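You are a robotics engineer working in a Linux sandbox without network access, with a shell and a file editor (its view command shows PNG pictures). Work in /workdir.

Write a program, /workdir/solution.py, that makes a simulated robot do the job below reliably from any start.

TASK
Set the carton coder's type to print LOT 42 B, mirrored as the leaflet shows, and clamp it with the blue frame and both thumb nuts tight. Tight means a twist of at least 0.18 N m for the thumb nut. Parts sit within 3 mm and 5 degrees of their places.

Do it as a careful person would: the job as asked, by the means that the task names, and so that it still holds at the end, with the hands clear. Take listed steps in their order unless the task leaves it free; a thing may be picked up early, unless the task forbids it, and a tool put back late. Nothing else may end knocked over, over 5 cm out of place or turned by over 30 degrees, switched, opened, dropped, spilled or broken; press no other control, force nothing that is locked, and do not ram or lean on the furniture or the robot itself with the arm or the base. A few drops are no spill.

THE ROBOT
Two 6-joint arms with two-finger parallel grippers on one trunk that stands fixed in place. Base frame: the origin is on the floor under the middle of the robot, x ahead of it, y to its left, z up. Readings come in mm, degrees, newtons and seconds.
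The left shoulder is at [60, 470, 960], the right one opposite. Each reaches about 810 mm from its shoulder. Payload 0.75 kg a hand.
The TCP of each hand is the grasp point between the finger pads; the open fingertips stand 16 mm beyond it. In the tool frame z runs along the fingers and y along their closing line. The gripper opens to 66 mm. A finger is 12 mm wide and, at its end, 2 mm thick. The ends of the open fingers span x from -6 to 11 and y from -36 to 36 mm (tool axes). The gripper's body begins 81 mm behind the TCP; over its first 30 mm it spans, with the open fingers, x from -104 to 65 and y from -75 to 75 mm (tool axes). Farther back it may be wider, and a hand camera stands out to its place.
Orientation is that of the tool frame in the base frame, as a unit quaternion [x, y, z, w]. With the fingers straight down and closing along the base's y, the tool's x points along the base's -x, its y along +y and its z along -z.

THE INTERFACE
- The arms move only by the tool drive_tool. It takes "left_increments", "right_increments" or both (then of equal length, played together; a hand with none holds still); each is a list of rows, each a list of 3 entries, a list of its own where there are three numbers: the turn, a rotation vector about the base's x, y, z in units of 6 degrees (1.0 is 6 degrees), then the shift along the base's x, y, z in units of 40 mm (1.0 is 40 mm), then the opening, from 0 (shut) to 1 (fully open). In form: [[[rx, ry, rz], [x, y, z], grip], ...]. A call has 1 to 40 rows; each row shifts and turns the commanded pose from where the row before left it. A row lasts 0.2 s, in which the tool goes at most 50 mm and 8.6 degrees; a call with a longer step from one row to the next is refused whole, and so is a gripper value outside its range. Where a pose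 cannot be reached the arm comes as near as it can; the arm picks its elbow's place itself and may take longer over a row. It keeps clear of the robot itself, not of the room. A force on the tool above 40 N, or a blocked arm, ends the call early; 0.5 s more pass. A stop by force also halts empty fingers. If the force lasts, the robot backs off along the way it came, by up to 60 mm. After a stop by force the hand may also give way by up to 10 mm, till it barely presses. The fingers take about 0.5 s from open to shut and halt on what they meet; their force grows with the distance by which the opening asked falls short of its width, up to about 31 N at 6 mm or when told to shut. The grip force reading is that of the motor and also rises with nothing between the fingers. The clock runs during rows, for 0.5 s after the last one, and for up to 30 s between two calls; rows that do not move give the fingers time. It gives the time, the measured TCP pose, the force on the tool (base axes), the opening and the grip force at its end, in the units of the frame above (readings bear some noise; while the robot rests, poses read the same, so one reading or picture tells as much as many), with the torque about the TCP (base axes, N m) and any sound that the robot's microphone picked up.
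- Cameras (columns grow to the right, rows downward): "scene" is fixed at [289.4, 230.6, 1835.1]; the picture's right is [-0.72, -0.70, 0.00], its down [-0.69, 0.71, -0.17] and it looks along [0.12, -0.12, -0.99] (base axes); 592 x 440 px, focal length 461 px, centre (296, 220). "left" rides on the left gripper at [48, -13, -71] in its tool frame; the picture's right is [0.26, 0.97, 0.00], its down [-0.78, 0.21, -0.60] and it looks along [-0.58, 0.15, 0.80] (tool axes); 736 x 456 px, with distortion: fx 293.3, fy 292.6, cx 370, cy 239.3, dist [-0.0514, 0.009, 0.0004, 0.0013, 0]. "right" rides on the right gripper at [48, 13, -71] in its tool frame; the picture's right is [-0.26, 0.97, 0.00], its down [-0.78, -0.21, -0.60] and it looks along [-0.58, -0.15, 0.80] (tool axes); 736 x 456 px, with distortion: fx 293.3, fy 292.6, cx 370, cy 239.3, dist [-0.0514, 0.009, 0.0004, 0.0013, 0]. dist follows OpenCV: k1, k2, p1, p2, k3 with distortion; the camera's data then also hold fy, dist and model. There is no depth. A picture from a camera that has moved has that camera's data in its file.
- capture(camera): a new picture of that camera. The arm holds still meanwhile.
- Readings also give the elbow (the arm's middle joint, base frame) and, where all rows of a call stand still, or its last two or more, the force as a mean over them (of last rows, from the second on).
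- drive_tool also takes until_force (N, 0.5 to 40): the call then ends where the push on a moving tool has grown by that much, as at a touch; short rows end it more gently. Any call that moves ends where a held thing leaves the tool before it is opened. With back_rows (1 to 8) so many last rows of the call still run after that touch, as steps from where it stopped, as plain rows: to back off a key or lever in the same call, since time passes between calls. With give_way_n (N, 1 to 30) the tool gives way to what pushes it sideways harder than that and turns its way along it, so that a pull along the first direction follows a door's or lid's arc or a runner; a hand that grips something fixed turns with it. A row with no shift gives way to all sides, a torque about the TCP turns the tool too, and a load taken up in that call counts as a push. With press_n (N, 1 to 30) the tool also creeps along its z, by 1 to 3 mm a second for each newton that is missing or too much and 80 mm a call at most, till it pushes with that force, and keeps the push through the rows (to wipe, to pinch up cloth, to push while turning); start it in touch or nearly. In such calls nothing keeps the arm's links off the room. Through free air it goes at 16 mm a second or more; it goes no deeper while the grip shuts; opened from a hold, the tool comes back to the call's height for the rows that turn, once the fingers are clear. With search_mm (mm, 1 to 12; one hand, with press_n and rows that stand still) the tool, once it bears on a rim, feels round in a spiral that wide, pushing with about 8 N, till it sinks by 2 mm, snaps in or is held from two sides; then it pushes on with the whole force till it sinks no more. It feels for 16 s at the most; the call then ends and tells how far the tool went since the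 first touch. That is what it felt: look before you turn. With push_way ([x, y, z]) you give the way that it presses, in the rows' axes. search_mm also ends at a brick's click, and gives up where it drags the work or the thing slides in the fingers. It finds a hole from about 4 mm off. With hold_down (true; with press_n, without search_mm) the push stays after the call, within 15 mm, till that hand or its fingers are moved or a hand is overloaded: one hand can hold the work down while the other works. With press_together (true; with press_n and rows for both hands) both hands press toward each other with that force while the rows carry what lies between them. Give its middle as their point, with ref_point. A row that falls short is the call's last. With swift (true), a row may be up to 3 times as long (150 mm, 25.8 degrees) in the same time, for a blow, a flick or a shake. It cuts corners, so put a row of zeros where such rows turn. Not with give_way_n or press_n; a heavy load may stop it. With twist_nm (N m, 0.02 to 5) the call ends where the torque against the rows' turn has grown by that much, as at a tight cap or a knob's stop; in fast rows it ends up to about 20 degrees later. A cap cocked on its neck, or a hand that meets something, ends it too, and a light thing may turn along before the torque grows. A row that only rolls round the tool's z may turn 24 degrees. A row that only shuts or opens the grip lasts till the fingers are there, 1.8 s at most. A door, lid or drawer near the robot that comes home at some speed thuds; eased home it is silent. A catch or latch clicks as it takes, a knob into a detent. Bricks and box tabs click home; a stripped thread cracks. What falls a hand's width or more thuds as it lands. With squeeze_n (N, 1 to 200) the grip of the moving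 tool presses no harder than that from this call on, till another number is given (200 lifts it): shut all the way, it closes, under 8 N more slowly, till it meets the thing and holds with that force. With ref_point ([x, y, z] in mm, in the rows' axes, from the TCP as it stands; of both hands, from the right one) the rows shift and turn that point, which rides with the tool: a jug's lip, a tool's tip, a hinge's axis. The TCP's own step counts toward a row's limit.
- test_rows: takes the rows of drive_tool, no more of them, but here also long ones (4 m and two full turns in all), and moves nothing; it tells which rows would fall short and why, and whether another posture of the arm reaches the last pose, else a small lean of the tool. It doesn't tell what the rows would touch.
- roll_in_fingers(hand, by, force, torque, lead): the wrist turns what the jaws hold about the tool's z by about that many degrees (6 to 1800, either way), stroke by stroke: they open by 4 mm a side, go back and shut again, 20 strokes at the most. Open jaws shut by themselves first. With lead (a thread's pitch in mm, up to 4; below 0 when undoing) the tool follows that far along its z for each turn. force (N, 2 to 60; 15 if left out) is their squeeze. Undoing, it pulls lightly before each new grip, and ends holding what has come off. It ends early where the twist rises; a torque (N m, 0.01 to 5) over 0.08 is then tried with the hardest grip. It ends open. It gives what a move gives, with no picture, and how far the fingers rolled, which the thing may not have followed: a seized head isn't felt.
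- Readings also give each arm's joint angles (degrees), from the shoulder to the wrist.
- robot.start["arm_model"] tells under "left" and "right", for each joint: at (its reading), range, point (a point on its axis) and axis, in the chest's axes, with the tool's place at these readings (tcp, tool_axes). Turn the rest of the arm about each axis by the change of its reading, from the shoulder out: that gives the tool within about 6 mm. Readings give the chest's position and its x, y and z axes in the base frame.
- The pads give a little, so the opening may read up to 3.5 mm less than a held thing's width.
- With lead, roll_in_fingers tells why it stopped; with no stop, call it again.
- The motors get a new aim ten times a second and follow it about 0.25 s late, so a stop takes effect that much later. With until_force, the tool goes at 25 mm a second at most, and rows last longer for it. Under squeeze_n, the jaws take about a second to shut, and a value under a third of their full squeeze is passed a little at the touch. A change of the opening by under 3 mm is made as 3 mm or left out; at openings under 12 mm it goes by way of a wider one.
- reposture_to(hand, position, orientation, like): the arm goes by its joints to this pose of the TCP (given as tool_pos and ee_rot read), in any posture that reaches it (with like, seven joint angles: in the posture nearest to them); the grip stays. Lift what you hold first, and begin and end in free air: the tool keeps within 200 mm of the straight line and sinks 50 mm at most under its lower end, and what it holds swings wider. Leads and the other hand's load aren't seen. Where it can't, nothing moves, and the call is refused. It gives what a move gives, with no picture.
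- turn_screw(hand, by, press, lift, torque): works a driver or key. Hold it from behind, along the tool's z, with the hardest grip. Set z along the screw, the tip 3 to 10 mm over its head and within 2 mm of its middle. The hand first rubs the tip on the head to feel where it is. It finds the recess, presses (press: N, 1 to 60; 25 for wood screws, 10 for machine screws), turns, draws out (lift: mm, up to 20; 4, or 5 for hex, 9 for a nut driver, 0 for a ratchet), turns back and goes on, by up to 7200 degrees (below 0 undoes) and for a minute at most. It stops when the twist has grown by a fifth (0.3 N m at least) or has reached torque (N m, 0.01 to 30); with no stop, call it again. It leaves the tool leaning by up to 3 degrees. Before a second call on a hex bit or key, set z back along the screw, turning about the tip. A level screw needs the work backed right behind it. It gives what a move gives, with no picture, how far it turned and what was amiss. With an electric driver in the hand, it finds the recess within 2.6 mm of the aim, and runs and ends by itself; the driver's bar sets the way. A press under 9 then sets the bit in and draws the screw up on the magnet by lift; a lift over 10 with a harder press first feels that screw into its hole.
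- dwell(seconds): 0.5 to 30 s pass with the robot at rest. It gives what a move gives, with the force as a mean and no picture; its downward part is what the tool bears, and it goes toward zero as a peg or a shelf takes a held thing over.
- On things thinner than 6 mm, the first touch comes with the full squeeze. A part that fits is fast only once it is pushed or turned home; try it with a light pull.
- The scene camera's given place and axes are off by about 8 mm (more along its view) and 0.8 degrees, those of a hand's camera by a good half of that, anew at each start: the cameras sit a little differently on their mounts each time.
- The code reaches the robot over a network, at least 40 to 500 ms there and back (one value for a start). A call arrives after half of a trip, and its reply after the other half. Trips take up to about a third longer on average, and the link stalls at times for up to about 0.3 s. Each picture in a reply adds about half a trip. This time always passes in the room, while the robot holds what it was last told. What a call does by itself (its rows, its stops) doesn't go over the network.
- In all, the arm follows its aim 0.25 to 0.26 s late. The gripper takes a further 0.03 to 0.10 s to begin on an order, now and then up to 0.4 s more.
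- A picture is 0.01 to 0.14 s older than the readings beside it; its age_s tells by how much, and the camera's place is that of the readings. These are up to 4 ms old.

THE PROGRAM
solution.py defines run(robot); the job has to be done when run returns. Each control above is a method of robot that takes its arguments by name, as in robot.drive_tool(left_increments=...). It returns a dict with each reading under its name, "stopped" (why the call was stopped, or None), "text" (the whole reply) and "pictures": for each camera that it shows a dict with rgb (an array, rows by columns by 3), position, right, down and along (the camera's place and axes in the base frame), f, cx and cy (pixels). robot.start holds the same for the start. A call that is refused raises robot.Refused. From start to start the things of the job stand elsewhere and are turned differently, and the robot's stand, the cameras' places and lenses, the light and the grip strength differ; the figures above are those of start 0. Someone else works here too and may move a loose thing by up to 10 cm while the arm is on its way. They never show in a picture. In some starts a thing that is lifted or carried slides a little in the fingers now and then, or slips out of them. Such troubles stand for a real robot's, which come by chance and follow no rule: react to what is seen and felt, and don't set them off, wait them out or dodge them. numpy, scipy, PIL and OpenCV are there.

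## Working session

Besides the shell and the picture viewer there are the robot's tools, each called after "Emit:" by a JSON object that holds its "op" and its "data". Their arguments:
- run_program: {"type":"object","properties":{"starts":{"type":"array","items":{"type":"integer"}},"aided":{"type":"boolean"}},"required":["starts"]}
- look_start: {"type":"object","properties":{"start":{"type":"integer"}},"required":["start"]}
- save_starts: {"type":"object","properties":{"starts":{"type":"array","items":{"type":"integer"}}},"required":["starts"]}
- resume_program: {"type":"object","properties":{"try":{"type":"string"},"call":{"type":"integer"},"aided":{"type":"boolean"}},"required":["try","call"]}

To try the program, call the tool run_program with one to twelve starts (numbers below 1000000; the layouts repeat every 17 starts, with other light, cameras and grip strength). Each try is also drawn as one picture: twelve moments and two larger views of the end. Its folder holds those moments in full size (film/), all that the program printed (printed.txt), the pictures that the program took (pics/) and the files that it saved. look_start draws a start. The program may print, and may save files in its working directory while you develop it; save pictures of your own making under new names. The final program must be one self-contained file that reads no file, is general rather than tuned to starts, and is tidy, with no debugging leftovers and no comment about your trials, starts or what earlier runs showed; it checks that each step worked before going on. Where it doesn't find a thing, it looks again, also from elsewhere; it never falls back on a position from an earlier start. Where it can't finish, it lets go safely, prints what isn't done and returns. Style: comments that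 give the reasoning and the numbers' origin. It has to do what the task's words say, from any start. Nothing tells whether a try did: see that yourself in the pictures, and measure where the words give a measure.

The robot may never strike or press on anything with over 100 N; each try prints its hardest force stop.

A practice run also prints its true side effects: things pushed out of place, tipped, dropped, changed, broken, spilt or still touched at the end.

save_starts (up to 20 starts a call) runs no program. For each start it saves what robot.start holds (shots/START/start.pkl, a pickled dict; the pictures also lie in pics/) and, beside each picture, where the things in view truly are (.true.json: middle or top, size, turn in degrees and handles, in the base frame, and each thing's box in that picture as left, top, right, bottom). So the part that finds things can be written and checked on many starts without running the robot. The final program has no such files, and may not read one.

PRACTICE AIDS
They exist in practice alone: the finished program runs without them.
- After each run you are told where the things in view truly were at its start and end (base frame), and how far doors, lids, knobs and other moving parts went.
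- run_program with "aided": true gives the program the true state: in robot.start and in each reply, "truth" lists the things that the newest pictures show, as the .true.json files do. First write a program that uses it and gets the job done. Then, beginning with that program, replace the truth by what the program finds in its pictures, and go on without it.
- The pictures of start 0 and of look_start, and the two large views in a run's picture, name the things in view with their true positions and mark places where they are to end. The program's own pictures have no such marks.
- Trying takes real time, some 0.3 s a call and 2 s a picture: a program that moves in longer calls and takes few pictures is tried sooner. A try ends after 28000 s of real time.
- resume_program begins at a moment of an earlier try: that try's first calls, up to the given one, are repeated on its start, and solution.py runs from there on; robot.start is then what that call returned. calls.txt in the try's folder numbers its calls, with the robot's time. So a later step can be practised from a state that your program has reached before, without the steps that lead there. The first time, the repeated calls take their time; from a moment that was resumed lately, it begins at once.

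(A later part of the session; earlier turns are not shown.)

```bash
cd /workdir && ls && wc -l src/*.py && cat build.py && cat src/e_bench.py
```

```text
build.py
dev
mont.py
o
pics
runs
shots
solution.py
src
start0
tmp
v
w
   134 src/a_geo.py
   215 src/b_vision.py
   363 src/c_parts.py
   317 src/d_arm.py
   452 src/e_bench.py
   274 src/f_hand.py
   336 src/g_job.py
  2091 total
import glob,sys
# usage: build.py [dev tail file]   -> dev/lib.py (plain) and solution.py
src='\n\n'.join(open(f).read() for f in sorted(glob.glob('/workdir/src/*.py')))
open('/workdir/dev/lib.py','w').write(src+'\ndef note(*a): print(*a)\n')
if len(sys.argv)>1:
    tail='' if sys.argv[1]=='final' else '\n\n'+''.join(open(f).read() for f in sys.argv[1:] if f!='dev')+'\nimport sys;sys.path.insert(0,"/workdir/dev")\nimport hook\nrun=hook.wrap(run,globals())\n'
    if sys.argv[1]=='final': src=''.join(l for l in src.splitlines(True) if 'note(' not in l)
    open('/workdir/solution.py','w').write(src+tail)
# ---------------------------------------------------------------- the bench

# The nest is screwed to the bench, so these hold in the holder's frame.
WORK_AREA = np.array([(-405, -216), (330, 290)])     # from the bench's left and front edges on
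FIXTURES = [
    (pose(), box(-2000, 2000, -2000, 2000, -500, 0)),         # the table
    (pose(), box(-102, 102, -40, 40, 0, 4)),                  # the nest's plate
    (pose(), box(-90, -58, -28, 28, 0, 15)),                  # its corner stops
    (pose(), box(58, 90, -28, 28, 0, 15)),
    (pose(), box(-83, 83, -21, 21, 0, RIM)),                  # the holder
    (pose(), box(83, 175, -11, 11, 0, 24)),                   # its handle
    (pose(STUD_X), box(-3, 3, -3, 3, 0, STUD_TOP)),
    (pose(-STUD_X), box(-3, 3, -3, 3, 0, STUD_TOP)),
    (pose(363, 50, rz=-45), box(-215, 215, -100, 100, 0, 110)),    # the leaflet, leaning back
    (pose(363, 50, rz=-45), box(-215, 215, -60, 100, 0, 270)),
    (pose(), box(-150, 260, 200, 600, 0, 190)),               # the cartons at the back
    (pose(-205, 114, rz=8), box(-72, 72, -9, 9, 0, 18)),      # the marker pen
]
TRUNK = obstacle(pose(), box(-300, 185, -700, 700, 0, 825))     # in the base frame
SURE = 0.7                   # a part that agrees this well with its pictures needs no second look
NOMINAL_TABLE = 750.0        # only for the first look; the true height comes from the calibration


def spot_holder(picture):
    """The best match for the holder (score, pose) in a picture laid flat on the table.

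    It is a bright bar on a dark blue plate, with a black handle at one end.
    """
    cell = 3.0
    x, y = np.meshgrid(np.arange(60, 900, cell), np.arange(-950, 950, cell))
    floor = np.dstack([x, y, np.full(x.shape, NOMINAL_TABLE + 10)])
    rgb = sample(picture.rgb, picture.project(floor)).astype(np.float32) + 10
    flat = np.dstack([np.log(rgb[..., 0]), np.log(rgb[..., 2] / rgb[..., 0]).clip(-0.2, 0.7)])
    seen = picture.sees(floor)
    flat[~seen] = np.median(flat[seen], axis=0) if seen.any() else 0
    found = []
    for yaw in range(0, 360, 6):
        model = np.zeros((127, 127, 2), np.float32)
        for at, half_x, half_y, shade in [(0, 102, 40, (-1, 0.5)), (0, 83, 21, (0.1, 0)),
                                          (138, 35, 10, (-1.3, 0))]:
            corners = apply(pose(rz=yaw) @ pose(at), rectangle(half_x, half_y, 0))[:, :2]
            cv2.fillConvexPoly(model, np.int32(corners / cell + 63.5), shade)
        near = cv2.dilate(np.float32(model[..., 0] != 0), np.ones((9, 9)))
        model = (model - model[near > 0].mean(0)) * near[..., None]
        total = sum(cv2.filter2D(flat[..., k], -1, model[..., k]) for k in range(2))
        variance = (cv2.filter2D((flat ** 2).sum(2), -1, near)
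                    - (cv2.filter2D(flat, -1, near) ** 2).sum(2) / near.sum())
        score = total / norm(model) / np.sqrt(variance.clip(0) + 0.02 * near.sum())
        _, best, _, (column, row) = cv2.minMaxLoc(score)
        found.append((best, pose(x[row, column], y[row, column], NOMINAL_TABLE, rz=yaw)))
    return max(found, key=lambda candidate: candidate[0])


def fit_holder(picture, guess, slack):
    """The holder's pose in one picture, from a guess that may be `slack` pixels off."""
    red = cv2.GaussianBlur(picture.channel("red"), (0, 0), 1.8)
    slope = np.dstack([cv2.Sobel(red, -1, 1, 0), cv2.Sobel(red, -1, 0, 1)]) / 8
    slope *= (picture.clear / (norm(slope, axis=2) + 5))[..., None]
    shifts = np.mgrid[-slack:slack + 1:2, -slack:slack + 1:2].reshape(2, -1).T
    eye, middle = picture.camera[:3, 3], picture.project(guess[:3, 3])
    starts = []
    for yaw in (-6, -4, -2, 0, 2, 4, 6):
        m, scores = guess @ pose(rz=yaw), 0
        for edges in holder_edges(apply(inv(m), eye)):
            pixels, normals = in_picture(picture, m, edges)
            scores = scores + (sample(slope, pixels + shifts[:, None]) * normals).sum((1, 2))
        swing = turn_onto(*picture.rays([middle, middle + shifts[scores.argmax()]]))
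        starts.append((scores.max(), pose(*eye) @ swing @ pose(*-eye) @ m))
    start = max(starts, key=lambda s: s[0])[1]
    # The long sides say nothing about the place along them, so try some.
    return max((fit(holder_edges, start @ pose(along), [picture], (10, 10, 15, 3, 3, 3), (8, 5, 3, 2))
                for along in (-8, 0, 8)), key=lambda f: f.share)


class Bench:
    """Both arms, what they know of the bench, and how they move and look about over it."""

    def __init__(self, robot):
        self.robot = robot
        self.arms = [Arm(robot, "left"), Arm(robot, "right")]
        self.workers = []            # the arms that reach the holder and are calibrated
        self.holder = None
        self.room = None             # over the work area: the distance to anything but bare table
        self.parts = []              # loose parts, the spare type too
        self.fitted = []             # parts that are in their places
        self.sightings = []          # (picture, holder pose in the camera frame, weights)

    @property
    def table(self):
        return self.holder[2, 3]

    def obstacles(self, without=()):
        parts = [part for part in self.parts + self.fitted if part not in without]
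        return ([obstacle(self.holder @ m, corners) for m, corners in FIXTURES] + [TRUNK]
                + [obstacle(part.pose, solid) for part in parts for solid in part.kind.solids])

    # ---- moving about

    @staticmethod
    def parking_pose(arm):
        """High in front of the arm's own shoulder, out of the other arm's way."""
        return shifted(DOWN, SHOULDER[arm.side] + (190, 0, 90))

    def park(self, arm):
        if not arm.parked:
            self.swing(arm, self.parking_pose(arm))
            arm.parked = True

    def swing(self, arm, target):
        """Go by the joints to a pose in free air, on the lowest arch that clears everything.

        Low, because a part that slips out of the fingers should not fall far.
        """
        strays = obstacle(raised(self.holder, 18), FIXTURES[0][1])     # a part may have been moved
        obstacles = self.obstacles(without=[arm.held]) + [strays]
        load = apply(arm.hold, arm.held.kind.corners) if arm.held else ()
        opening = max(arm.opening, arm.grip * FULL_OPENING)
        ends = np.array([arm.tool, target])
        arches = []
        for level in ends[:, 2, 3].min() + np.arange(0, 330, 10):
            first, last = tops = np.array([raised(end, max(level - end[2, 3], 0)) for end in ends])
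            if arches and (inverse(arm.side, tops)[:, 2] < np.minimum(inverse(arm.side, ends)[:, 2], 30)).any():
                break                # any higher would stretch the elbow
            across = np.linspace(*inverse(arm.side, tops), 60)
            gap = clearance(forward(arm.side, across), opening, obstacles, load).min()
            arches.append((gap - level / 100, np.vstack([inverse(arm.side, between(arm.tool, first)), across,
                                                         inverse(arm.side, between(last, target))])))
            if gap > 20:
                break
        arm.follow(max(arches, key=lambda arch: arch[0])[1], 0.7 if arm.held else 1.0)

    def travel(self, arm, target):
        for other in self.arms:
            if other is not arm:
                self.park(other)
        self.swing(arm, target)

    def viewpoints(self, arm, point, ranges):
        """Tool poses within reach, in free air, whose camera looks down on a point."""
        turns = np.array([pose(rz=azimuth) @ DOWN @ pose(ry=tilt) @ pose(rx=roll)
                          for azimuth in range(0, 360, 20) for tilt in (-20, 0, 20, 40)
                          for roll in (-22, 0, 22)])
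        tools = []
        for length in ranges:
            for rise in (0.1, 0.4):          # between the fingertips, or in the free half above them
                ahead = apply(arm.mount, unit(np.array([0, -rise, 1])) * length)
                tools.append(shifted(turns, point - turns[:, :3, :3] @ ahead))
        tools = np.vstack(tools)
        steep = unit((tools @ arm.mount)[:, :3, 3] - point)[:, 2] > 0.7
        tools = tools[steep & (strain(arm, tools) < 0.5)]
        return tools[clearance(tools, FULL_OPENING, self.obstacles()) > 28]

    def best_view(self, point, ranges, merit, arms=None):
        """Take the picture of a point with the highest `merit(arm, tools)`, less a toll on travel."""
        choices = []
        for arm in arms or self.workers:
            tools = self.viewpoints(arm, point, ranges)
            if len(tools):
                way = abs(inverse(arm.side, tools) - arm.joints).max(1)
                worth = merit(arm, tools) - way / 900 - 0.1 * arm.parked
                choices.append((worth.max(), arm, tools[worth.argmax()]))
        if not choices:
            return None
        _, arm, tool = max(choices, key=lambda choice: choice[0])
        arm.grip = 1.0
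        try:
            self.travel(arm, tool)
        except Trouble as trouble:       # a picture from wherever the hand got to is still of use
            print(trouble)
        return arm.look()

    # ---- finding the holder and calibrating on it

    def wide_pictures(self):
        """The scene camera's picture; then, should that not do, a sweep with each hand."""
        yield Picture(self.robot.capture(camera="scene")["pictures"]["scene"])
        for swing in (55, 25, -5, -35):
            for arm in self.arms:
                q = inverse(arm.side, shifted(self.parking_pose(arm), (120, 0, 20)))
                q[0] = swing if arm.side == "right" else -swing
                arm.command(forward(arm.side, q))
                picture = arm.look()
                self.start_parked(arm)
                yield picture

    def start_parked(self, arm):
        arm.command(self.parking_pose(arm))
        arm.parked = True

    def find_holder(self):
        for arm in self.arms:
            self.start_parked(arm)
        for picture in self.wide_pictures():
            score, guess = spot_holder(picture)
            arms = sorted(self.arms, key=lambda arm: norm(SHOULDER[arm.side] - guess[:3, 3]))
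            if score > 0.35 and self.confirm_holder(arms[0], guess):
                self.workers = [arm for arm in arms if self.calibrate(arm)]
                if self.workers:
                    return
            self.start_parked(arms[0])
        raise Trouble("the type holder is not to be seen")

    def confirm_holder(self, arm, guess):
        """Check a guess by hand camera, from above the tallest thing on the bench (265 mm)."""
        way = guess[:3, 3] - SHOULDER[arm.side]
        out = np.clip(norm(way[:2]) - 110, 200, 490)
        arm.command(pose(*SHOULDER[arm.side], rz=heading(way)) @ pose(out, 0, 100) @ DOWN)
        arm.parked = False
        score, self.holder = spot_holder(arm.look())
        return score > 0.45

    def calibrate(self, arm):
        """Look at the holder from very different postures and work out the arm's errors."""
        def merit(_, tools):
            q = inverse(arm.side, tools)[:, None]
            novelty = norm((q - np.array(postures or [arm.joints])) / (40, 30, 50, 50, 50, 170), axis=2).min(1)
            if arm.window is None:           # the fingers need bright table behind them
                return 0.1 * len(postures) * novelty - tools[:, 2, 2] - (tools @ arm.mount)[:, 2, 2]
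            border = apply(self.holder, loop(rectangle(110, 45, 5), "", 30).points)
            return novelty + 6 * arm.would_see(tools, border).mean(1).clip(0, 0.85)

        postures, good = [], 0
        while good < 7 and len(postures) < 5 + good:
            # Until the arm's errors are roughly known, it keeps its distance.
            picture = self.best_view(self.holder[:3, 3], [180, 250] if good else [280], merit, [arm])
            if picture is None:
                break
            postures.append(arm.joints)
            if arm.window is None:
                if not arm.measure_mount():
                    continue
                picture = arm.look()
            found = fit_holder(picture, self.holder, 44 if good < 2 else 20)
            note("holder", arm.side, found.share, found.count, six(inv(self.holder) @ found.pose), arm.joints.round())
            if found.share > 0.7 and found.count > 70:
                self.add_sighting(picture, found)
                good += 1
        return good >= 4

    def add_sighting(self, picture, found):
        """Refit the joint offsets, camera mounts and holder pose to all views of the holder."""
        # Edges are good to 0.3 pixel; the arm repeats to about 0.25 mm and 0.1 degree.
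        doubt = (inv(found.information / 0.3 ** 2 + 1e-4 * np.eye(6))
                 + np.diag([0.25] * 3 + [0.1] * 3) ** 2)
        self.sightings.append((picture, inv(picture.camera) @ found.pose, np.linalg.cholesky(inv(doubt)).T))
        arms = [arm for arm in self.arms if any(p.arm is arm for p, _, _ in self.sightings)]
        start = self.holder
        # The heavy joints read within a degree and the wrist within three; the fingers have
        # already given the mount to about half a millimetre.
        likely = np.array([0.7, 0.7, 0.7, 2.5, 2.5, 2.5, 0.4, 0.4, 0.4, 0.25, 0.25, 0.25])

        def misfit(x):
            self.holder = start @ pose(*x[:3], rz=x[3])
            errors = []
            for arm, own in zip(arms, x[4:].reshape(-1, 12)):
                arm.offsets, arm.mount = own[:6], pose(*own[6:]) @ arm.finger_mount
                readings, seen, weights = map(np.array, zip(*(
                    (p.reading, m, w) for p, m, w in self.sightings if p.arm is arm)))
                off = inv(self.holder) @ forward(arm.side, readings + arm.offsets) @ arm.mount @ seen
                off = np.c_[off[:, :3, 3], np.degrees(Rotation.from_matrix(off[:, :3, :3]).as_rotvec())]
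                errors += [np.einsum("nij,nj->ni", weights, off).ravel(), own / likely]
            return np.concatenate(errors)

        first = np.concatenate([np.zeros(4)] + [np.r_[arm.offsets, np.zeros(6)] for arm in arms])
        misfit(least_squares(misfit, first, loss="soft_l1", f_scale=2, max_nfev=30).x)
        for p, _, _ in self.sightings:
            p.camera = forward(p.arm.side, p.reading + p.arm.offsets) @ p.arm.mount

    # ---- finding the loose parts

    def work_area(self, cell, z):
        """A grid of base-frame points over the free part of the bench."""
        x, y = np.meshgrid(*(np.arange(low, high, cell) for low, high in WORK_AREA.T))
        return apply(self.holder, np.dstack([x, y, np.full(x.shape, z)]))

    @staticmethod
    def overlooks(eyes, points, within):
        """Whether points are near enough to a camera, and less than 50 degrees off its plumb line."""
        way = eyes - points
        return (norm(way, axis=-1) < within) & (unit(way)[..., 2] > 0.64)

    def overview(self, points, pictures):
        """Add pictures until each of the points shows in two of them."""
        for _ in range(10):
            need = 2 - sum((p.sees(points) & self.overlooks(p.camera[:3, 3], points, 430)
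                            for p in pictures), np.zeros(len(points)))
            wanted = points[need > 0]
            if len(wanted) <= 0.02 * len(points):
                break

            def coverage(arm, tools):
                eyes = (tools @ arm.mount)[:, None, :3, 3]
                share = (arm.would_see(tools, wanted) & self.overlooks(eyes, wanted, 430)).mean(1)
                for p in pictures:           # a second look is worth most from somewhere else
                    share *= (norm(eyes[:, 0] - p.camera[:3, 3], axis=1) / 90).clip(0, 1)
                return share

            crowd = norm(wanted[:, None] - wanted, axis=2) < 170
            middle = wanted[crowd[crowd.sum(1).argmax()]].mean(0)
            picture = self.best_view(middle, [270], coverage)
            if picture is None:              # out of every camera's reach
                points = points[norm(points - middle, axis=1) > 120]
            else:
                pictures.append(picture)

    def colour_map(self, pictures, stuff, z):
        """How much of a colour the pictures agree on at height z, on a 2 mm grid."""
        grid = self.work_area(2, z)
        total, views = np.zeros((2,) + grid.shape[:2])
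        for p in pictures:
            weight = p.sees(grid) & self.overlooks(p.camera[:3, 3], grid, 430)
            total += weight * sample(p.channel(stuff), p.project(grid))
            views += weight
        return grid, total / np.maximum(views, 1)

    def spots(self, pictures, stuff, ground):
        """Places where a part of this colour seems to be, the clearest first.

        They lie on the table if `ground` is 0, else at that height on the holder.
        """
        height, least = (21, 0.14) if stuff == "brass" else (17, 0.33)       # brass mirrors the wood
        grid, colour = self.colour_map(pictures, stuff, ground + height)
        blob = cv2.GaussianBlur(colour, (0, 0), 2.5)
        if stuff == "paint":         # the frame's top is 1000 cells; on its rest it lies 12 mm up
            _, labels = cv2.connectedComponents(np.uint8(blob > 0.25))
            amounts = np.bincount(labels.ravel(), colour.ravel())
            return [grid[labels == k].mean(0) - (0, 0, height - 12) for k in np.argsort(-amounts)
                    if k and amounts[k] > 300]
        if stuff == "dark":          # only round spots, which leaves out the bench's edge and the nest
            wide = cv2.GaussianBlur(colour, (0, 0), 4, borderType=cv2.BORDER_REPLICATE)
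            xx, yy, xy = (cv2.Sobel(wide, -1, *order) / 4 for order in ((2, 0), (0, 2), (1, 1)))
            blob = 45 * (-(xx + yy) / 2 - np.hypot((xx - yy) / 2, xy))      # 1 for a nut on its own
        peaks = (blob == cv2.dilate(blob, np.ones((9, 9)))) & (blob > least)
        peaks[[0, -1]] = peaks[:, [0, -1]] = False
        if ground:
            peaks &= (abs(apply(inv(self.holder), grid)[..., :2]) < (95, 33)).all(2)
        elif stuff == "dark":
            peaks &= distance(grid, [obstacle(self.holder @ m, c) for m, c in FIXTURES[2:]]) > 3
        return list(grid[peaks][np.argsort(-blob[peaks])[:11]] - (0, 0, height))

    def close_ups(self, spot, size, pictures):
        """Two near pictures of a spot from different sides, taking new ones where needed."""
        around = spot + np.r_[circle(size, 0, count=8), circle(size, FACE_Z, count=8)]
        within = 215 + size
        chosen = []

        def apart(eyes):
            return np.all([unit(eyes - spot) @ unit(p.camera[:3, 3] - spot) < 0.93 for p in chosen], axis=0)

        def merit(arm, tools):
            eyes = (tools @ arm.mount)[:, :3, 3]
            return (2 * arm.would_see(tools, around).mean(1) + apart(eyes)
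                    + unit(eyes - spot)[:, 2].clip(0, 0.9) - norm(eyes - spot, axis=1) / 400)

        for p in sorted(pictures, key=lambda p: norm(p.camera[:3, 3] - spot)):
            eye = p.camera[:3, 3]
            if len(chosen) < 2 and self.overlooks(eye, spot, within) and apart(eye) and p.sees(around).mean() > 0.85:
                chosen.append(p)
        while len(chosen) < 2:
            picture = self.best_view(spot, [within - 60, within - 10], merit)
            if picture is None:
                break
            chosen.append(picture)
            pictures.append(picture)
        return chosen

    def examine(self, kinds, spot, pictures, known):
        """The part at a spot and the views that show it, or None where no camera gets near."""
        results = []
        for _ in range(2):
            views = self.close_ups(spot, kinds[0].size, pictures)
            if not views:
                break
            part = recognise(kinds, spot, views, known)
            part.pose = raised(part.pose, max(0, self.table - lowest(part.kind, part.pose)))
            note("spot", spot.round(), part.kind.name, part.score, part.middle, round(lean(part.pose)))
            note("VIEWS", spot, views, kinds[0].stuff, self.holder)
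            results.append((part, views))
            if part.score > SURE or part.score < 0.4 and part.kind is NUT:
                break
            # It may have been moved between the pictures, so take two new ones.
            spot, pictures = np.r_[part.middle[:2], spot[2]] if part.score > 0.4 else spot, []
        return max(results, key=lambda result: result[0].score, default=(None, None))

    def sits(self, part, pictures):
        """Whether views from two sides show a part at its pose, and a block the right way round.

        The limits are the task's 3 mm and 5 degrees, and 1.5 mm for the error of the views.
        Each view may be off by that much, so the marks are matched in each by itself.
        """
        def match(m):
            m = fit(part.kind.marks, m, views, (3, 3, 3, 2, 2, 4), (8, 4, 2)).pose
            return m, np.mean([fit(part.kind.marks, m, [view], (1, 1, 1, 0.1, 0.1, 0.1), (5, 3, 2)).share
                               for view in views])

        views = self.close_ups(part.pose[:3, 3], part.kind.size - 6, pictures)
        if not views:
            return False
        (found, share), (_, share_reversed) = match(part.pose), match(part.pose @ pose(rz=180))
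        off = inv(part.pose) @ found
        for view in views: note("PIC", "check%d" % views.index(view), view, part.middle, 40 + 50 * (part.kind is FRAME), [(part.kind.marks, found)])
        note("inspect", part.kind.name, share, six(off), share_reversed)
        return share > max(0.5, share_reversed - 0.12) and norm(off[:3, 3]) < 4.5 and lean(off) < 5

    def find(self, kinds, spots, pictures, known):
        """The parts of these kinds that lie at the spots, other than the known ones."""
        known, seen, found = [part for part in known if part.kind in kinds], {}, []
        for spot in spots:
            others = known + list(seen)
            if not missing(kinds, known + [part for part in seen if part.score > SURE]):
                break
            if not any(part.covers(np.r_[spot[:2], part.middle[2]]) for part in others):
                part, views = self.examine(missing(kinds, self.fitted), spot, pictures, others)
                # Much else is black, but a doubtful block still counts as an obstacle.
                if part and part.score > (0.6 if part.kind is NUT else 0.35):
                    seen[part] = views
        # There is one block of each kind, so a lying one is what the standing ones leave over,
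        # and more likely one that has been handled than a spare.
        for part in sorted(seen, key=lambda part: -part.score - 0.25 * upright(part.pose)):
            left = missing(kinds, known + found)
            if not upright(part.pose):
                left = [kind for kind in left if kind in ORDER] or left
            if left:
                found.append(part if part.kind in left else
                             recognise(left, np.r_[part.middle[:2], self.table], seen[part], known + found))
        return found

    def survey(self, around=None, pictures=(), depth=np.inf):
        """Find the loose parts afresh: on the whole bench, or within 135 mm of a point.

        The cameras go no farther than needed to see `depth` mm behind the holder.
        """
        def inside(point):
            return around is None or norm((point - around)[:2]) < 135

        pictures = list(pictures)
        points = self.work_area(35, 15).reshape(-1, 3)
        open_ = (distance(points + (0, 0, 40), self.obstacles()) > 0) & (apply(inv(self.holder), points)[:, 1] < depth)
        self.overview(points[open_ & list(map(inside, points))], pictures)
        parts = [part for part in self.parts if not inside(part.middle)]
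        for kinds in [FRAME], list(BLOCKS.values()), [NUT]:
            spots = self.spots(pictures, kinds[0].stuff, 0) + self.spots(pictures, kinds[0].stuff, THREAD_END)
            parts += self.find(kinds, filter(inside, spots), pictures, self.fitted + parts)
        # A block is hard to make out on the wood or in the row, so it may still be where it was.
        for part in self.parts:
            if missing([part.kind], self.fitted + parts) and part.kind is not NUT:
                parts += [part] if part.kind not in ORDER or self.sits(part, pictures) else []
        self.parts = parts
        note("parts", *["%s %.2f %d," % (p.kind.name, p.score, lean(p.pose)) for p in self.parts])
        if around is None:
            bare = self.colour_map(pictures, "bare", 4)[1] > 0.6
            self.room = 2 * cv2.distanceTransform(np.pad(np.uint8(bare), 1), cv2.DIST_L2, 5)[1:-1, 1:-1]
```

```bash
cd /workdir && cat src/g_job.py
```

```text
# ---------------------------------------------------------------- turning a nut

TIGHT = 0.21                 # the task's 0.18 N m, and 0.03 for the noise of the reading
SEATED = 0.15                # a free nut takes under 0.1 N m
FREE_TURNS = 5.6             # a nut comes down on the frame after six turns or a little more


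class Spanner:
    """One hand at one nut, which it turns stroke by stroke round the stud's axis."""

    def __init__(self, arm, nut, grip, yaw, longest):
        self.arm, self.nut, self.grip, self.yaw, self.longest = arm, nut, grip, yaw, longest
        self.angle = 0               # where in its stroke the hand is

    def place(self, angle):
        return pose(*self.nut.pose[:3, 3], rz=self.yaw - angle)

    def arc(self, end, step, press=0):
        """The joint path from the hand's present angle to another."""
        angles = np.linspace(self.angle, end, 1 + max(1, round(abs(end - self.angle) / step)))
        self.angle = end
        return inverse(self.arm.side, raised([self.place(angle) for angle in angles], -press) @ self.grip)

    def stroke(self, start, length, **limit):
        """Take hold, turn clockwise and let go.  Returns whether the limit on twist was met."""
        arm, resisted = self.arm, False
        arm.follow(np.vstack([arm.joints, self.arc(start, 5)]))
        arm.settle(self.place(start) @ self.grip, 3)
        arm.shut_on(NUT.name, NUT.width)
        try:
            if length > 25:          # 4 mm too deep is 1 N, which starts the thread
                arm.follow(np.vstack([arm.joints, self.arc(start + length, 5, 4)]), free=False, **limit)
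            else:
                arm.wring(self.arc(start + length, 3), **limit)
        except Resisted:
            self.angle = start + length / 2
            self.angle -= six(inv(self.place(self.angle)) @ arm.tool @ inv(self.grip))[5]
            resisted = True
        before = self.nut.turns
        self.nut.turns += (self.angle - start) / 360
        self.nut.pose = raised(self.nut.pose, min(before, 6) - min(self.nut.turns, 6))       # 1 mm a turn
        note("TRU", arm, self.place(self.angle), inv(self.grip), 360 * self.nut.turns, limit.get("twist_nm", 0), int(resisted), round(self.angle - start))
        arm.set_opening(NUT.width + PLAY)
        return resisted

    def run_down(self):
        """Turn until the nut resists twice in a row.

        Fingers that slip far roll off the nut, so the strokes are short where it may resist.
        """
        resisted = 0
        while resisted < 2 and self.nut.turns < 7.5:
            length = 24 if resisted else np.clip(360 * (FREE_TURNS - self.nut.turns), 24, self.longest)
            resisted = resisted + 1 if self.stroke(0, length, twist_nm=SEATED) else 0

    def wring(self, rounds):
        """Twist as hard as the fingers hold, from three places in the 30 degrees between knurls."""
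        for start in (0, 6, 12) * rounds:
            self.stroke(start, 18)

    def tighten(self):
        """Returns whether the nut has stood the twist that makes it tight."""
        self.run_down()
        self.wring(3)                # the frame bends, so the nut yields for up to 90 degrees more
        for start in (0, 6, 0, 6):
            stood = self.stroke(start, 24, twist_nm=TIGHT)
            self.wring(2)            # after a stop the wrist swings back, which may loosen the nut
            if stood:
                return True
        return False


# ---------------------------------------------------------------- the job

ROLLS = (0, -4, 4, -8, 8)    # blocks and frame have the play to go in leaning: 30 mm more reach


class Job(Handler):
    """The leaflet's steps: the four blocks, the frame, then each nut put on and tightened."""

    def __init__(self, robot):
        super().__init__(robot)
        self.tight = []              # the nuts that are known to be tight

    def undone(self):
        return ([f"the {kind.name} is not in its place" for kind in ORDER[len(self.fitted):]]
                + ["a nut is not tight"] * (2 - len(self.tight)))

    def work(self):
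        """Take step after step.  After a trouble, free the hands, look again and go on."""
        troubles = 0
        while self.undone():
            note("STATE", self, len(self.fitted), troubles)
            try:
                if troubles:
                    self.recover()
                self.next_step()
                troubles = 0
            except Trouble as trouble:
                note("TROUBLE", trouble)
                troubles += 1
                self.failures += [arm.tool for arm in self.workers if not arm.parked]
                if troubles > 9 or len(self.failures) > 30:
                    raise
                print(f"Trying again: {trouble}")

    def next_step(self):
        if self.fitted and self.fitted[-1].kind is NUT and self.fitted[-1] not in self.tight:
            self.focus = self.fitted[-1]
            self.tighten(self.focus)
        else:
            kind = ORDER[len(self.fitted)]
            self.focus = self.wanted(kind)
            {FRAME: self.set_frame, NUT: self.set_nut}.get(kind, self.set_block)(self.focus)

    def wanted(self, kind):
        """The loose part of this kind, looking for it again if it is not known."""
        if not any(part.kind is kind for part in self.parts):
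            self.survey()
        known = [part for part in self.parts if part.kind is kind]
        if not known:
            raise Trouble(f"the {kind.name} is not to be seen")
        return min(known, key=lambda part: norm(part.middle - self.holder[:3, 3]))    # it may be in the way

    def recover(self):
        """Free the hands and look at what is now where the trouble was."""
        self.free_hands()
        misplaced = self.first_misplaced([])
        while misplaced:             # it has to be set anew, and so has all that came after it
            first = self.fitted.index(misplaced)
            self.fitted, self.parts = self.fitted[:first], self.parts + self.fitted[first:]
            self.survey(misplaced.middle)
            misplaced = self.first_misplaced([])
        if self.focus in self.parts:
            self.survey(self.focus.middle)

    # ---- putting parts in their places

    def sight_holder(self, arm, picture):
        """Where this picture has the holder: the calibration's last error drops out."""
        for part in self.fitted + [Part(arm.held.kind, arm.tool @ arm.hold, 1)]:
            for solid in part.kind.solids:
                picture.hide(apply(part.pose, solid), 4)
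        found = fit(pocket_edges, self.holder, [picture], (2, 2, 1.5, 0.4, 0.4, 0.6), (8, 5, 3, 2))
        note("PIC", "sight", picture, arm.tool[:3, 3], 65, [(pocket_edges, found.pose)])
        note("sight", found.share, found.count, six(inv(self.holder) @ found.pose))
        return found.pose if found.count > 15 else self.holder

    def hover(self, arm, place):
        """Bring the held part to a pose in the holder's frame and see how things really stand."""
        self.travel(arm, self.holder @ place @ inv(arm.hold))
        picture = arm.look()
        self.check_hold(arm, picture)
        return self.sight_holder(arm, picture)

    @staticmethod
    def seat(arm, goal, depth):
        """Lower the held part by `depth` to its goal; if it lands on a rim, stir it till it drops.

        The arm gives 4 mm a newton, so aiming a few millimetres too deep is a light push.
        The spiral's turns are 0.6 mm apart, which is less than any part's play.
        """
        def tool(x, y, z, yaw=0):
            return shifted(goal @ pose(rz=yaw), (x, y, z)) @ inv(arm.hold)

        arm.line(tool(0, 0, depth + 4), 0.3, free=False)
        arm.line(tool(0, 0, depth - 6), 0.1, free=False)
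        for half_turn in range(14):
            level = (arm.tool @ arm.hold)[2, 3] - goal[2, 3]
            note("seat", six(inv(goal) @ arm.tool @ arm.hold), arm.opening)
            if level < depth / 2:        # from there it drops home, should the fingers hold it up
                arm.line(tool(0, 0, -5), 0.15, free=False)
                note("seat", six(inv(goal) @ arm.tool @ arm.hold), arm.opening)
                return norm(arm.miss(tool(0, 0, 0))[:2]) < 6         # else it went down beside a stud
            level -= 1 + max(depth - level - 1, 0)                   # where it sinks, follow it
            t = half_turn + np.linspace(0, 1, 12)
            spiral = [tool(r * np.cos(a), r * np.sin(a), level, 0.3 * r * np.sin(1.4 * a))
                      for r, a in zip(1 + 0.3 * t, np.pi * t)]
            arm.follow(inverse(arm.side, np.array(spiral)) + arm.pressing(1.2), 0.04, free=False)
        return False

    def bring(self, part, places, tolls=0):
        """Fetch a part for the handiest of these places (holder frame): the arm, and which one.

        Whatever a mishap has left on the holder is cleared away first.
        """
        for other in self.parts:
            if other is not part and (abs(apply(inv(self.holder), other.middle)[:2]) < (STUD_X - 15, 20)).all():
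                self.put_aside(self.fetch(other, np.zeros((len(self.workers), len(other.kind.grips)))))
        costs = self.grip_costs(part, self.holder @ places) + tolls
        if np.isinf(costs.min()):
            raise Trouble(f"no hand reaches the place of the {part.kind.name}")
        arm = self.fetch(part, costs.min(0))
        note("STATE", self, part.kind.name)
        return arm, costs[:, self.workers.index(arm), arm.grip_index].argmin()

    def set_block(self, part):
        """Stand a block in the pocket 4 mm behind the row and slide it up toward the handle.

        Where the arm is short of reach, the block stays at a stop that leaves 23 mm for the
        next one, which then pushes it on.
        """
        half = part.kind.length / 2
        row = [(other, (inv(self.holder) @ other.pose)[0, 3]) for other in self.fitted]
        home = POCKET_END - sum(other.kind.length for other in self.fitted) - half
        if self.lies_at(part, (home, 0, FLOOR)) and self.holder[:3, 0] @ part.pose[:3, 0] > 0.98:
            return self.count_in(part, pose(home, 0, FLOOR), [])
        touch = min([home] + [x - other.kind.length / 2 - half for other, x in row])
        stops, rolls = np.array([(stop, roll) for stop in (home, min(home, 23 + half - POCKET_END))
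                                 for roll in ROLLS]).T
        entries = np.array([pose(min(stop, touch) - 4, 0, FLOOR, rx=roll) for stop, roll in zip(stops, rolls)])
        ends = np.array([pose(stop + 4, 0, FLOOR, rx=roll) for stop, roll in zip(stops, rolls)])
        tolls = (np.stack([strain(arm, self.holder @ ends[:, None] @ part.kind.grips) for arm in self.workers], 1)
                 + (0.3 * (stops < home) + abs(rolls) / 5)[:, None, None]
                 + np.where(part.kind.widths == 18, 0, np.inf))      # by the flanks: the ends must be free
        arm, choice = self.bring(part, entries, tolls)
        entry, stop = entries[choice], stops[choice]
        # The last block has no such room: it closes up the row and goes down along its neighbour.
        goal = entry @ pose(max(0, 2.1 + half - POCKET_END - entry[0, 3]))
        note("entry", entry[0, 3], stop, home, rolls[choice], goal[0, 3])
        for _ in range(3):
            holder = self.hover(arm, raised(entry, FACE_Z + 6))
            arm.line(holder @ raised(entry, RIM - FLOOR + 6) @ inv(arm.hold), 0.3)
            if self.seat(arm, holder @ goal, RIM - FLOOR):
                break
        else:
            raise Trouble(f"the {part.kind.name} does not go into the pocket")
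        level = (inv(holder) @ arm.tool @ arm.hold)[2, 3]
        for beyond, lift in (4, -2), (6, 3), (8, 5):         # lifted a little, it does not wedge
            arm.line(holder @ pose(stop + beyond, 0, level + lift, rx=rolls[choice]) @ inv(arm.hold), 0.1, free=False)
            reached = min((inv(holder) @ arm.tool @ arm.hold)[0, 3], home)
            note("pushed", six(inv(holder @ pose(stop, 0, FLOOR)) @ arm.tool @ arm.hold))
            if reached > stop - 1:
                break
        front = reached + half
        for other, x in reversed(row):
            other.pose = self.holder @ pose(max(x, front + other.kind.length / 2), 0, FLOOR)
            front += other.kind.length
        self.leave(arm, pose(reached, 0, FLOOR))

    def set_frame(self, part):
        if self.lies_at(part, (0, 0, FLOOR + FOOT)):
            return self.count_in(part, pose(0, 0, FLOOR + FOOT), [])
        places = np.array([pose(0, 0, FLOOR + FOOT, rz=yaw) @ pose(rx=roll) for yaw in (0, 180) for roll in ROLLS])
        arm, choice = self.bring(part, places, lean(places)[:, None, None] / 5)
        self.slip_over_studs(arm, places[choice])

    def set_nut(self, part):
        studs = [x for x in (STUD_X, -STUD_X) if not any(self.lies_at(nut, (x, 0)) for nut in self.tight)]
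        for x in studs:
            for nut in self.parts:
                if nut.kind is NUT and self.lies_at(nut, (x, 0)):        # it was left or fell there
                    return self.count_in(nut, pose(x, 0, nut.pose[2, 3] - self.table), [])
        places = np.array([pose(studs[0], 0, THREAD_START, rz=yaw) for yaw in range(0, 360, 15)])
        arm, choice = self.bring(part, places)
        self.slip_over_studs(arm, places[choice])

    def lies_at(self, part, point):
        """Whether a part was seen upright at a point, or over one, in the holder's frame."""
        return norm((inv(self.holder) @ part.pose)[:len(point), 3] - point) < 4 and lean(part.pose) < 15

    def slip_over_studs(self, arm, place):
        depth = STUD_TOP - place[2, 3]
        for _ in range(3):
            goal = self.hover(arm, raised(place, depth + 11)) @ place
            # Where nothing bears the part, the hand goes all the 5 mm that it aims too deep.
            if self.seat(arm, goal, depth) and (arm.tool @ arm.hold - goal)[2, 3] > -3.8:
                return self.leave(arm, pose(*place[:3, 3], rz=heading(place[:, 0])))
        raise Trouble(f"the {arm.held.kind.name} does not go over the stud")

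    def leave(self, arm, place):
        part = arm.held
        self.let_go(arm, self.holder @ place)
        self.count_in(part, place, [arm.look()])

    def count_in(self, part, place, pictures):
        part.pose = self.holder @ place
        self.parts.remove(part)
        self.fitted.append(part)
        self.inspect(pictures)

    def inspect(self, pictures):
        misplaced = self.first_misplaced(pictures)
        if misplaced:
            raise Trouble(f"the {misplaced.kind.name} does not sit in its place")

    def first_misplaced(self, pictures):
        """Check the parts that a hand may have shifted: those that nothing holds down yet."""
        on_top = [part for part in self.fitted if part.kind.stuff == self.fitted[-1].kind.stuff]
        return next((part for part in on_top
                     if part not in self.tight and not (self.sits(part, pictures) or self.sits(part, []))), None)

    # ---- tightening

    def spanner_for(self, nut):
        """The arm, grip, first heading and length of stroke that turn a nut with most ease."""
        yaws, spans = np.arange(0, -360, -15), (2, 3, 4, 6, 8, 12)
        low = np.r_[nut.pose[:2, 3], self.table + THREAD_END]
        costs = self.grip_costs(nut, np.array([pose(*low, rz=yaw) for yaw in yaws]))[..., :len(TILTS)]
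        strokes = np.array([np.max([np.roll(costs, -k, 0) for k in range(span + 1)], 0) + 3 / span
                            for span in spans]) + (TILTS / 40) ** 2
        if np.isinf(strokes.min()):
            raise Trouble("no hand can turn the nut")
        span, first, a, g = np.unravel_index(strokes.argmin(), strokes.shape)
        note("strokes", self.workers[a].side, TILTS[g], 15 * spans[span], strokes.min())
        return Spanner(self.workers[a], nut, NUT.grips[g], yaws[first], 15 * spans[span])

    def tighten(self, nut):
        spanner = self.spanner_for(nut)
        arm, level = spanner.arm, nut.pose[2, 3]
        arm.grip = 1.0
        self.travel(arm, raised(spanner.place(0), HOVER + 10) @ spanner.grip)
        self.measure(nut, arm.look(), 3)
        nut.pose = pose(*nut.pose[:2, 3], level)
        arm.grip = (NUT.width + PLAY) / FULL_OPENING
        arm.settle(spanner.place(0) @ spanner.grip, 1.6)
        proven = spanner.tighten()
        arm.line(raised(arm.tool, HOVER), 0.3)
        nut.pose[2, 3] = self.table + THREAD_END
        self.inspect([arm.look()])
        if not proven:
            print("A nut is down and as tight as the fingers can turn it, but its twist is not proven.")
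        self.tight.append(nut)


def run(robot):
    job = Job(robot)
    try:
        job.find_holder()
        job.survey(pictures=[picture for picture, _, _ in job.sightings], depth=170)    # up to the slips
        job.work()
    except Exception as trouble:         # whatever went wrong, the hands still have to let go
        note("CRASH" * (not isinstance(trouble, Trouble)), "GIVE UP", __import__("traceback").format_exc())
        print(f"Giving up: {trouble}.  Not done: {', '.join(job.undone())}.")
    note("STATE", job, "end", job.undone())
    job.withdraw()
```

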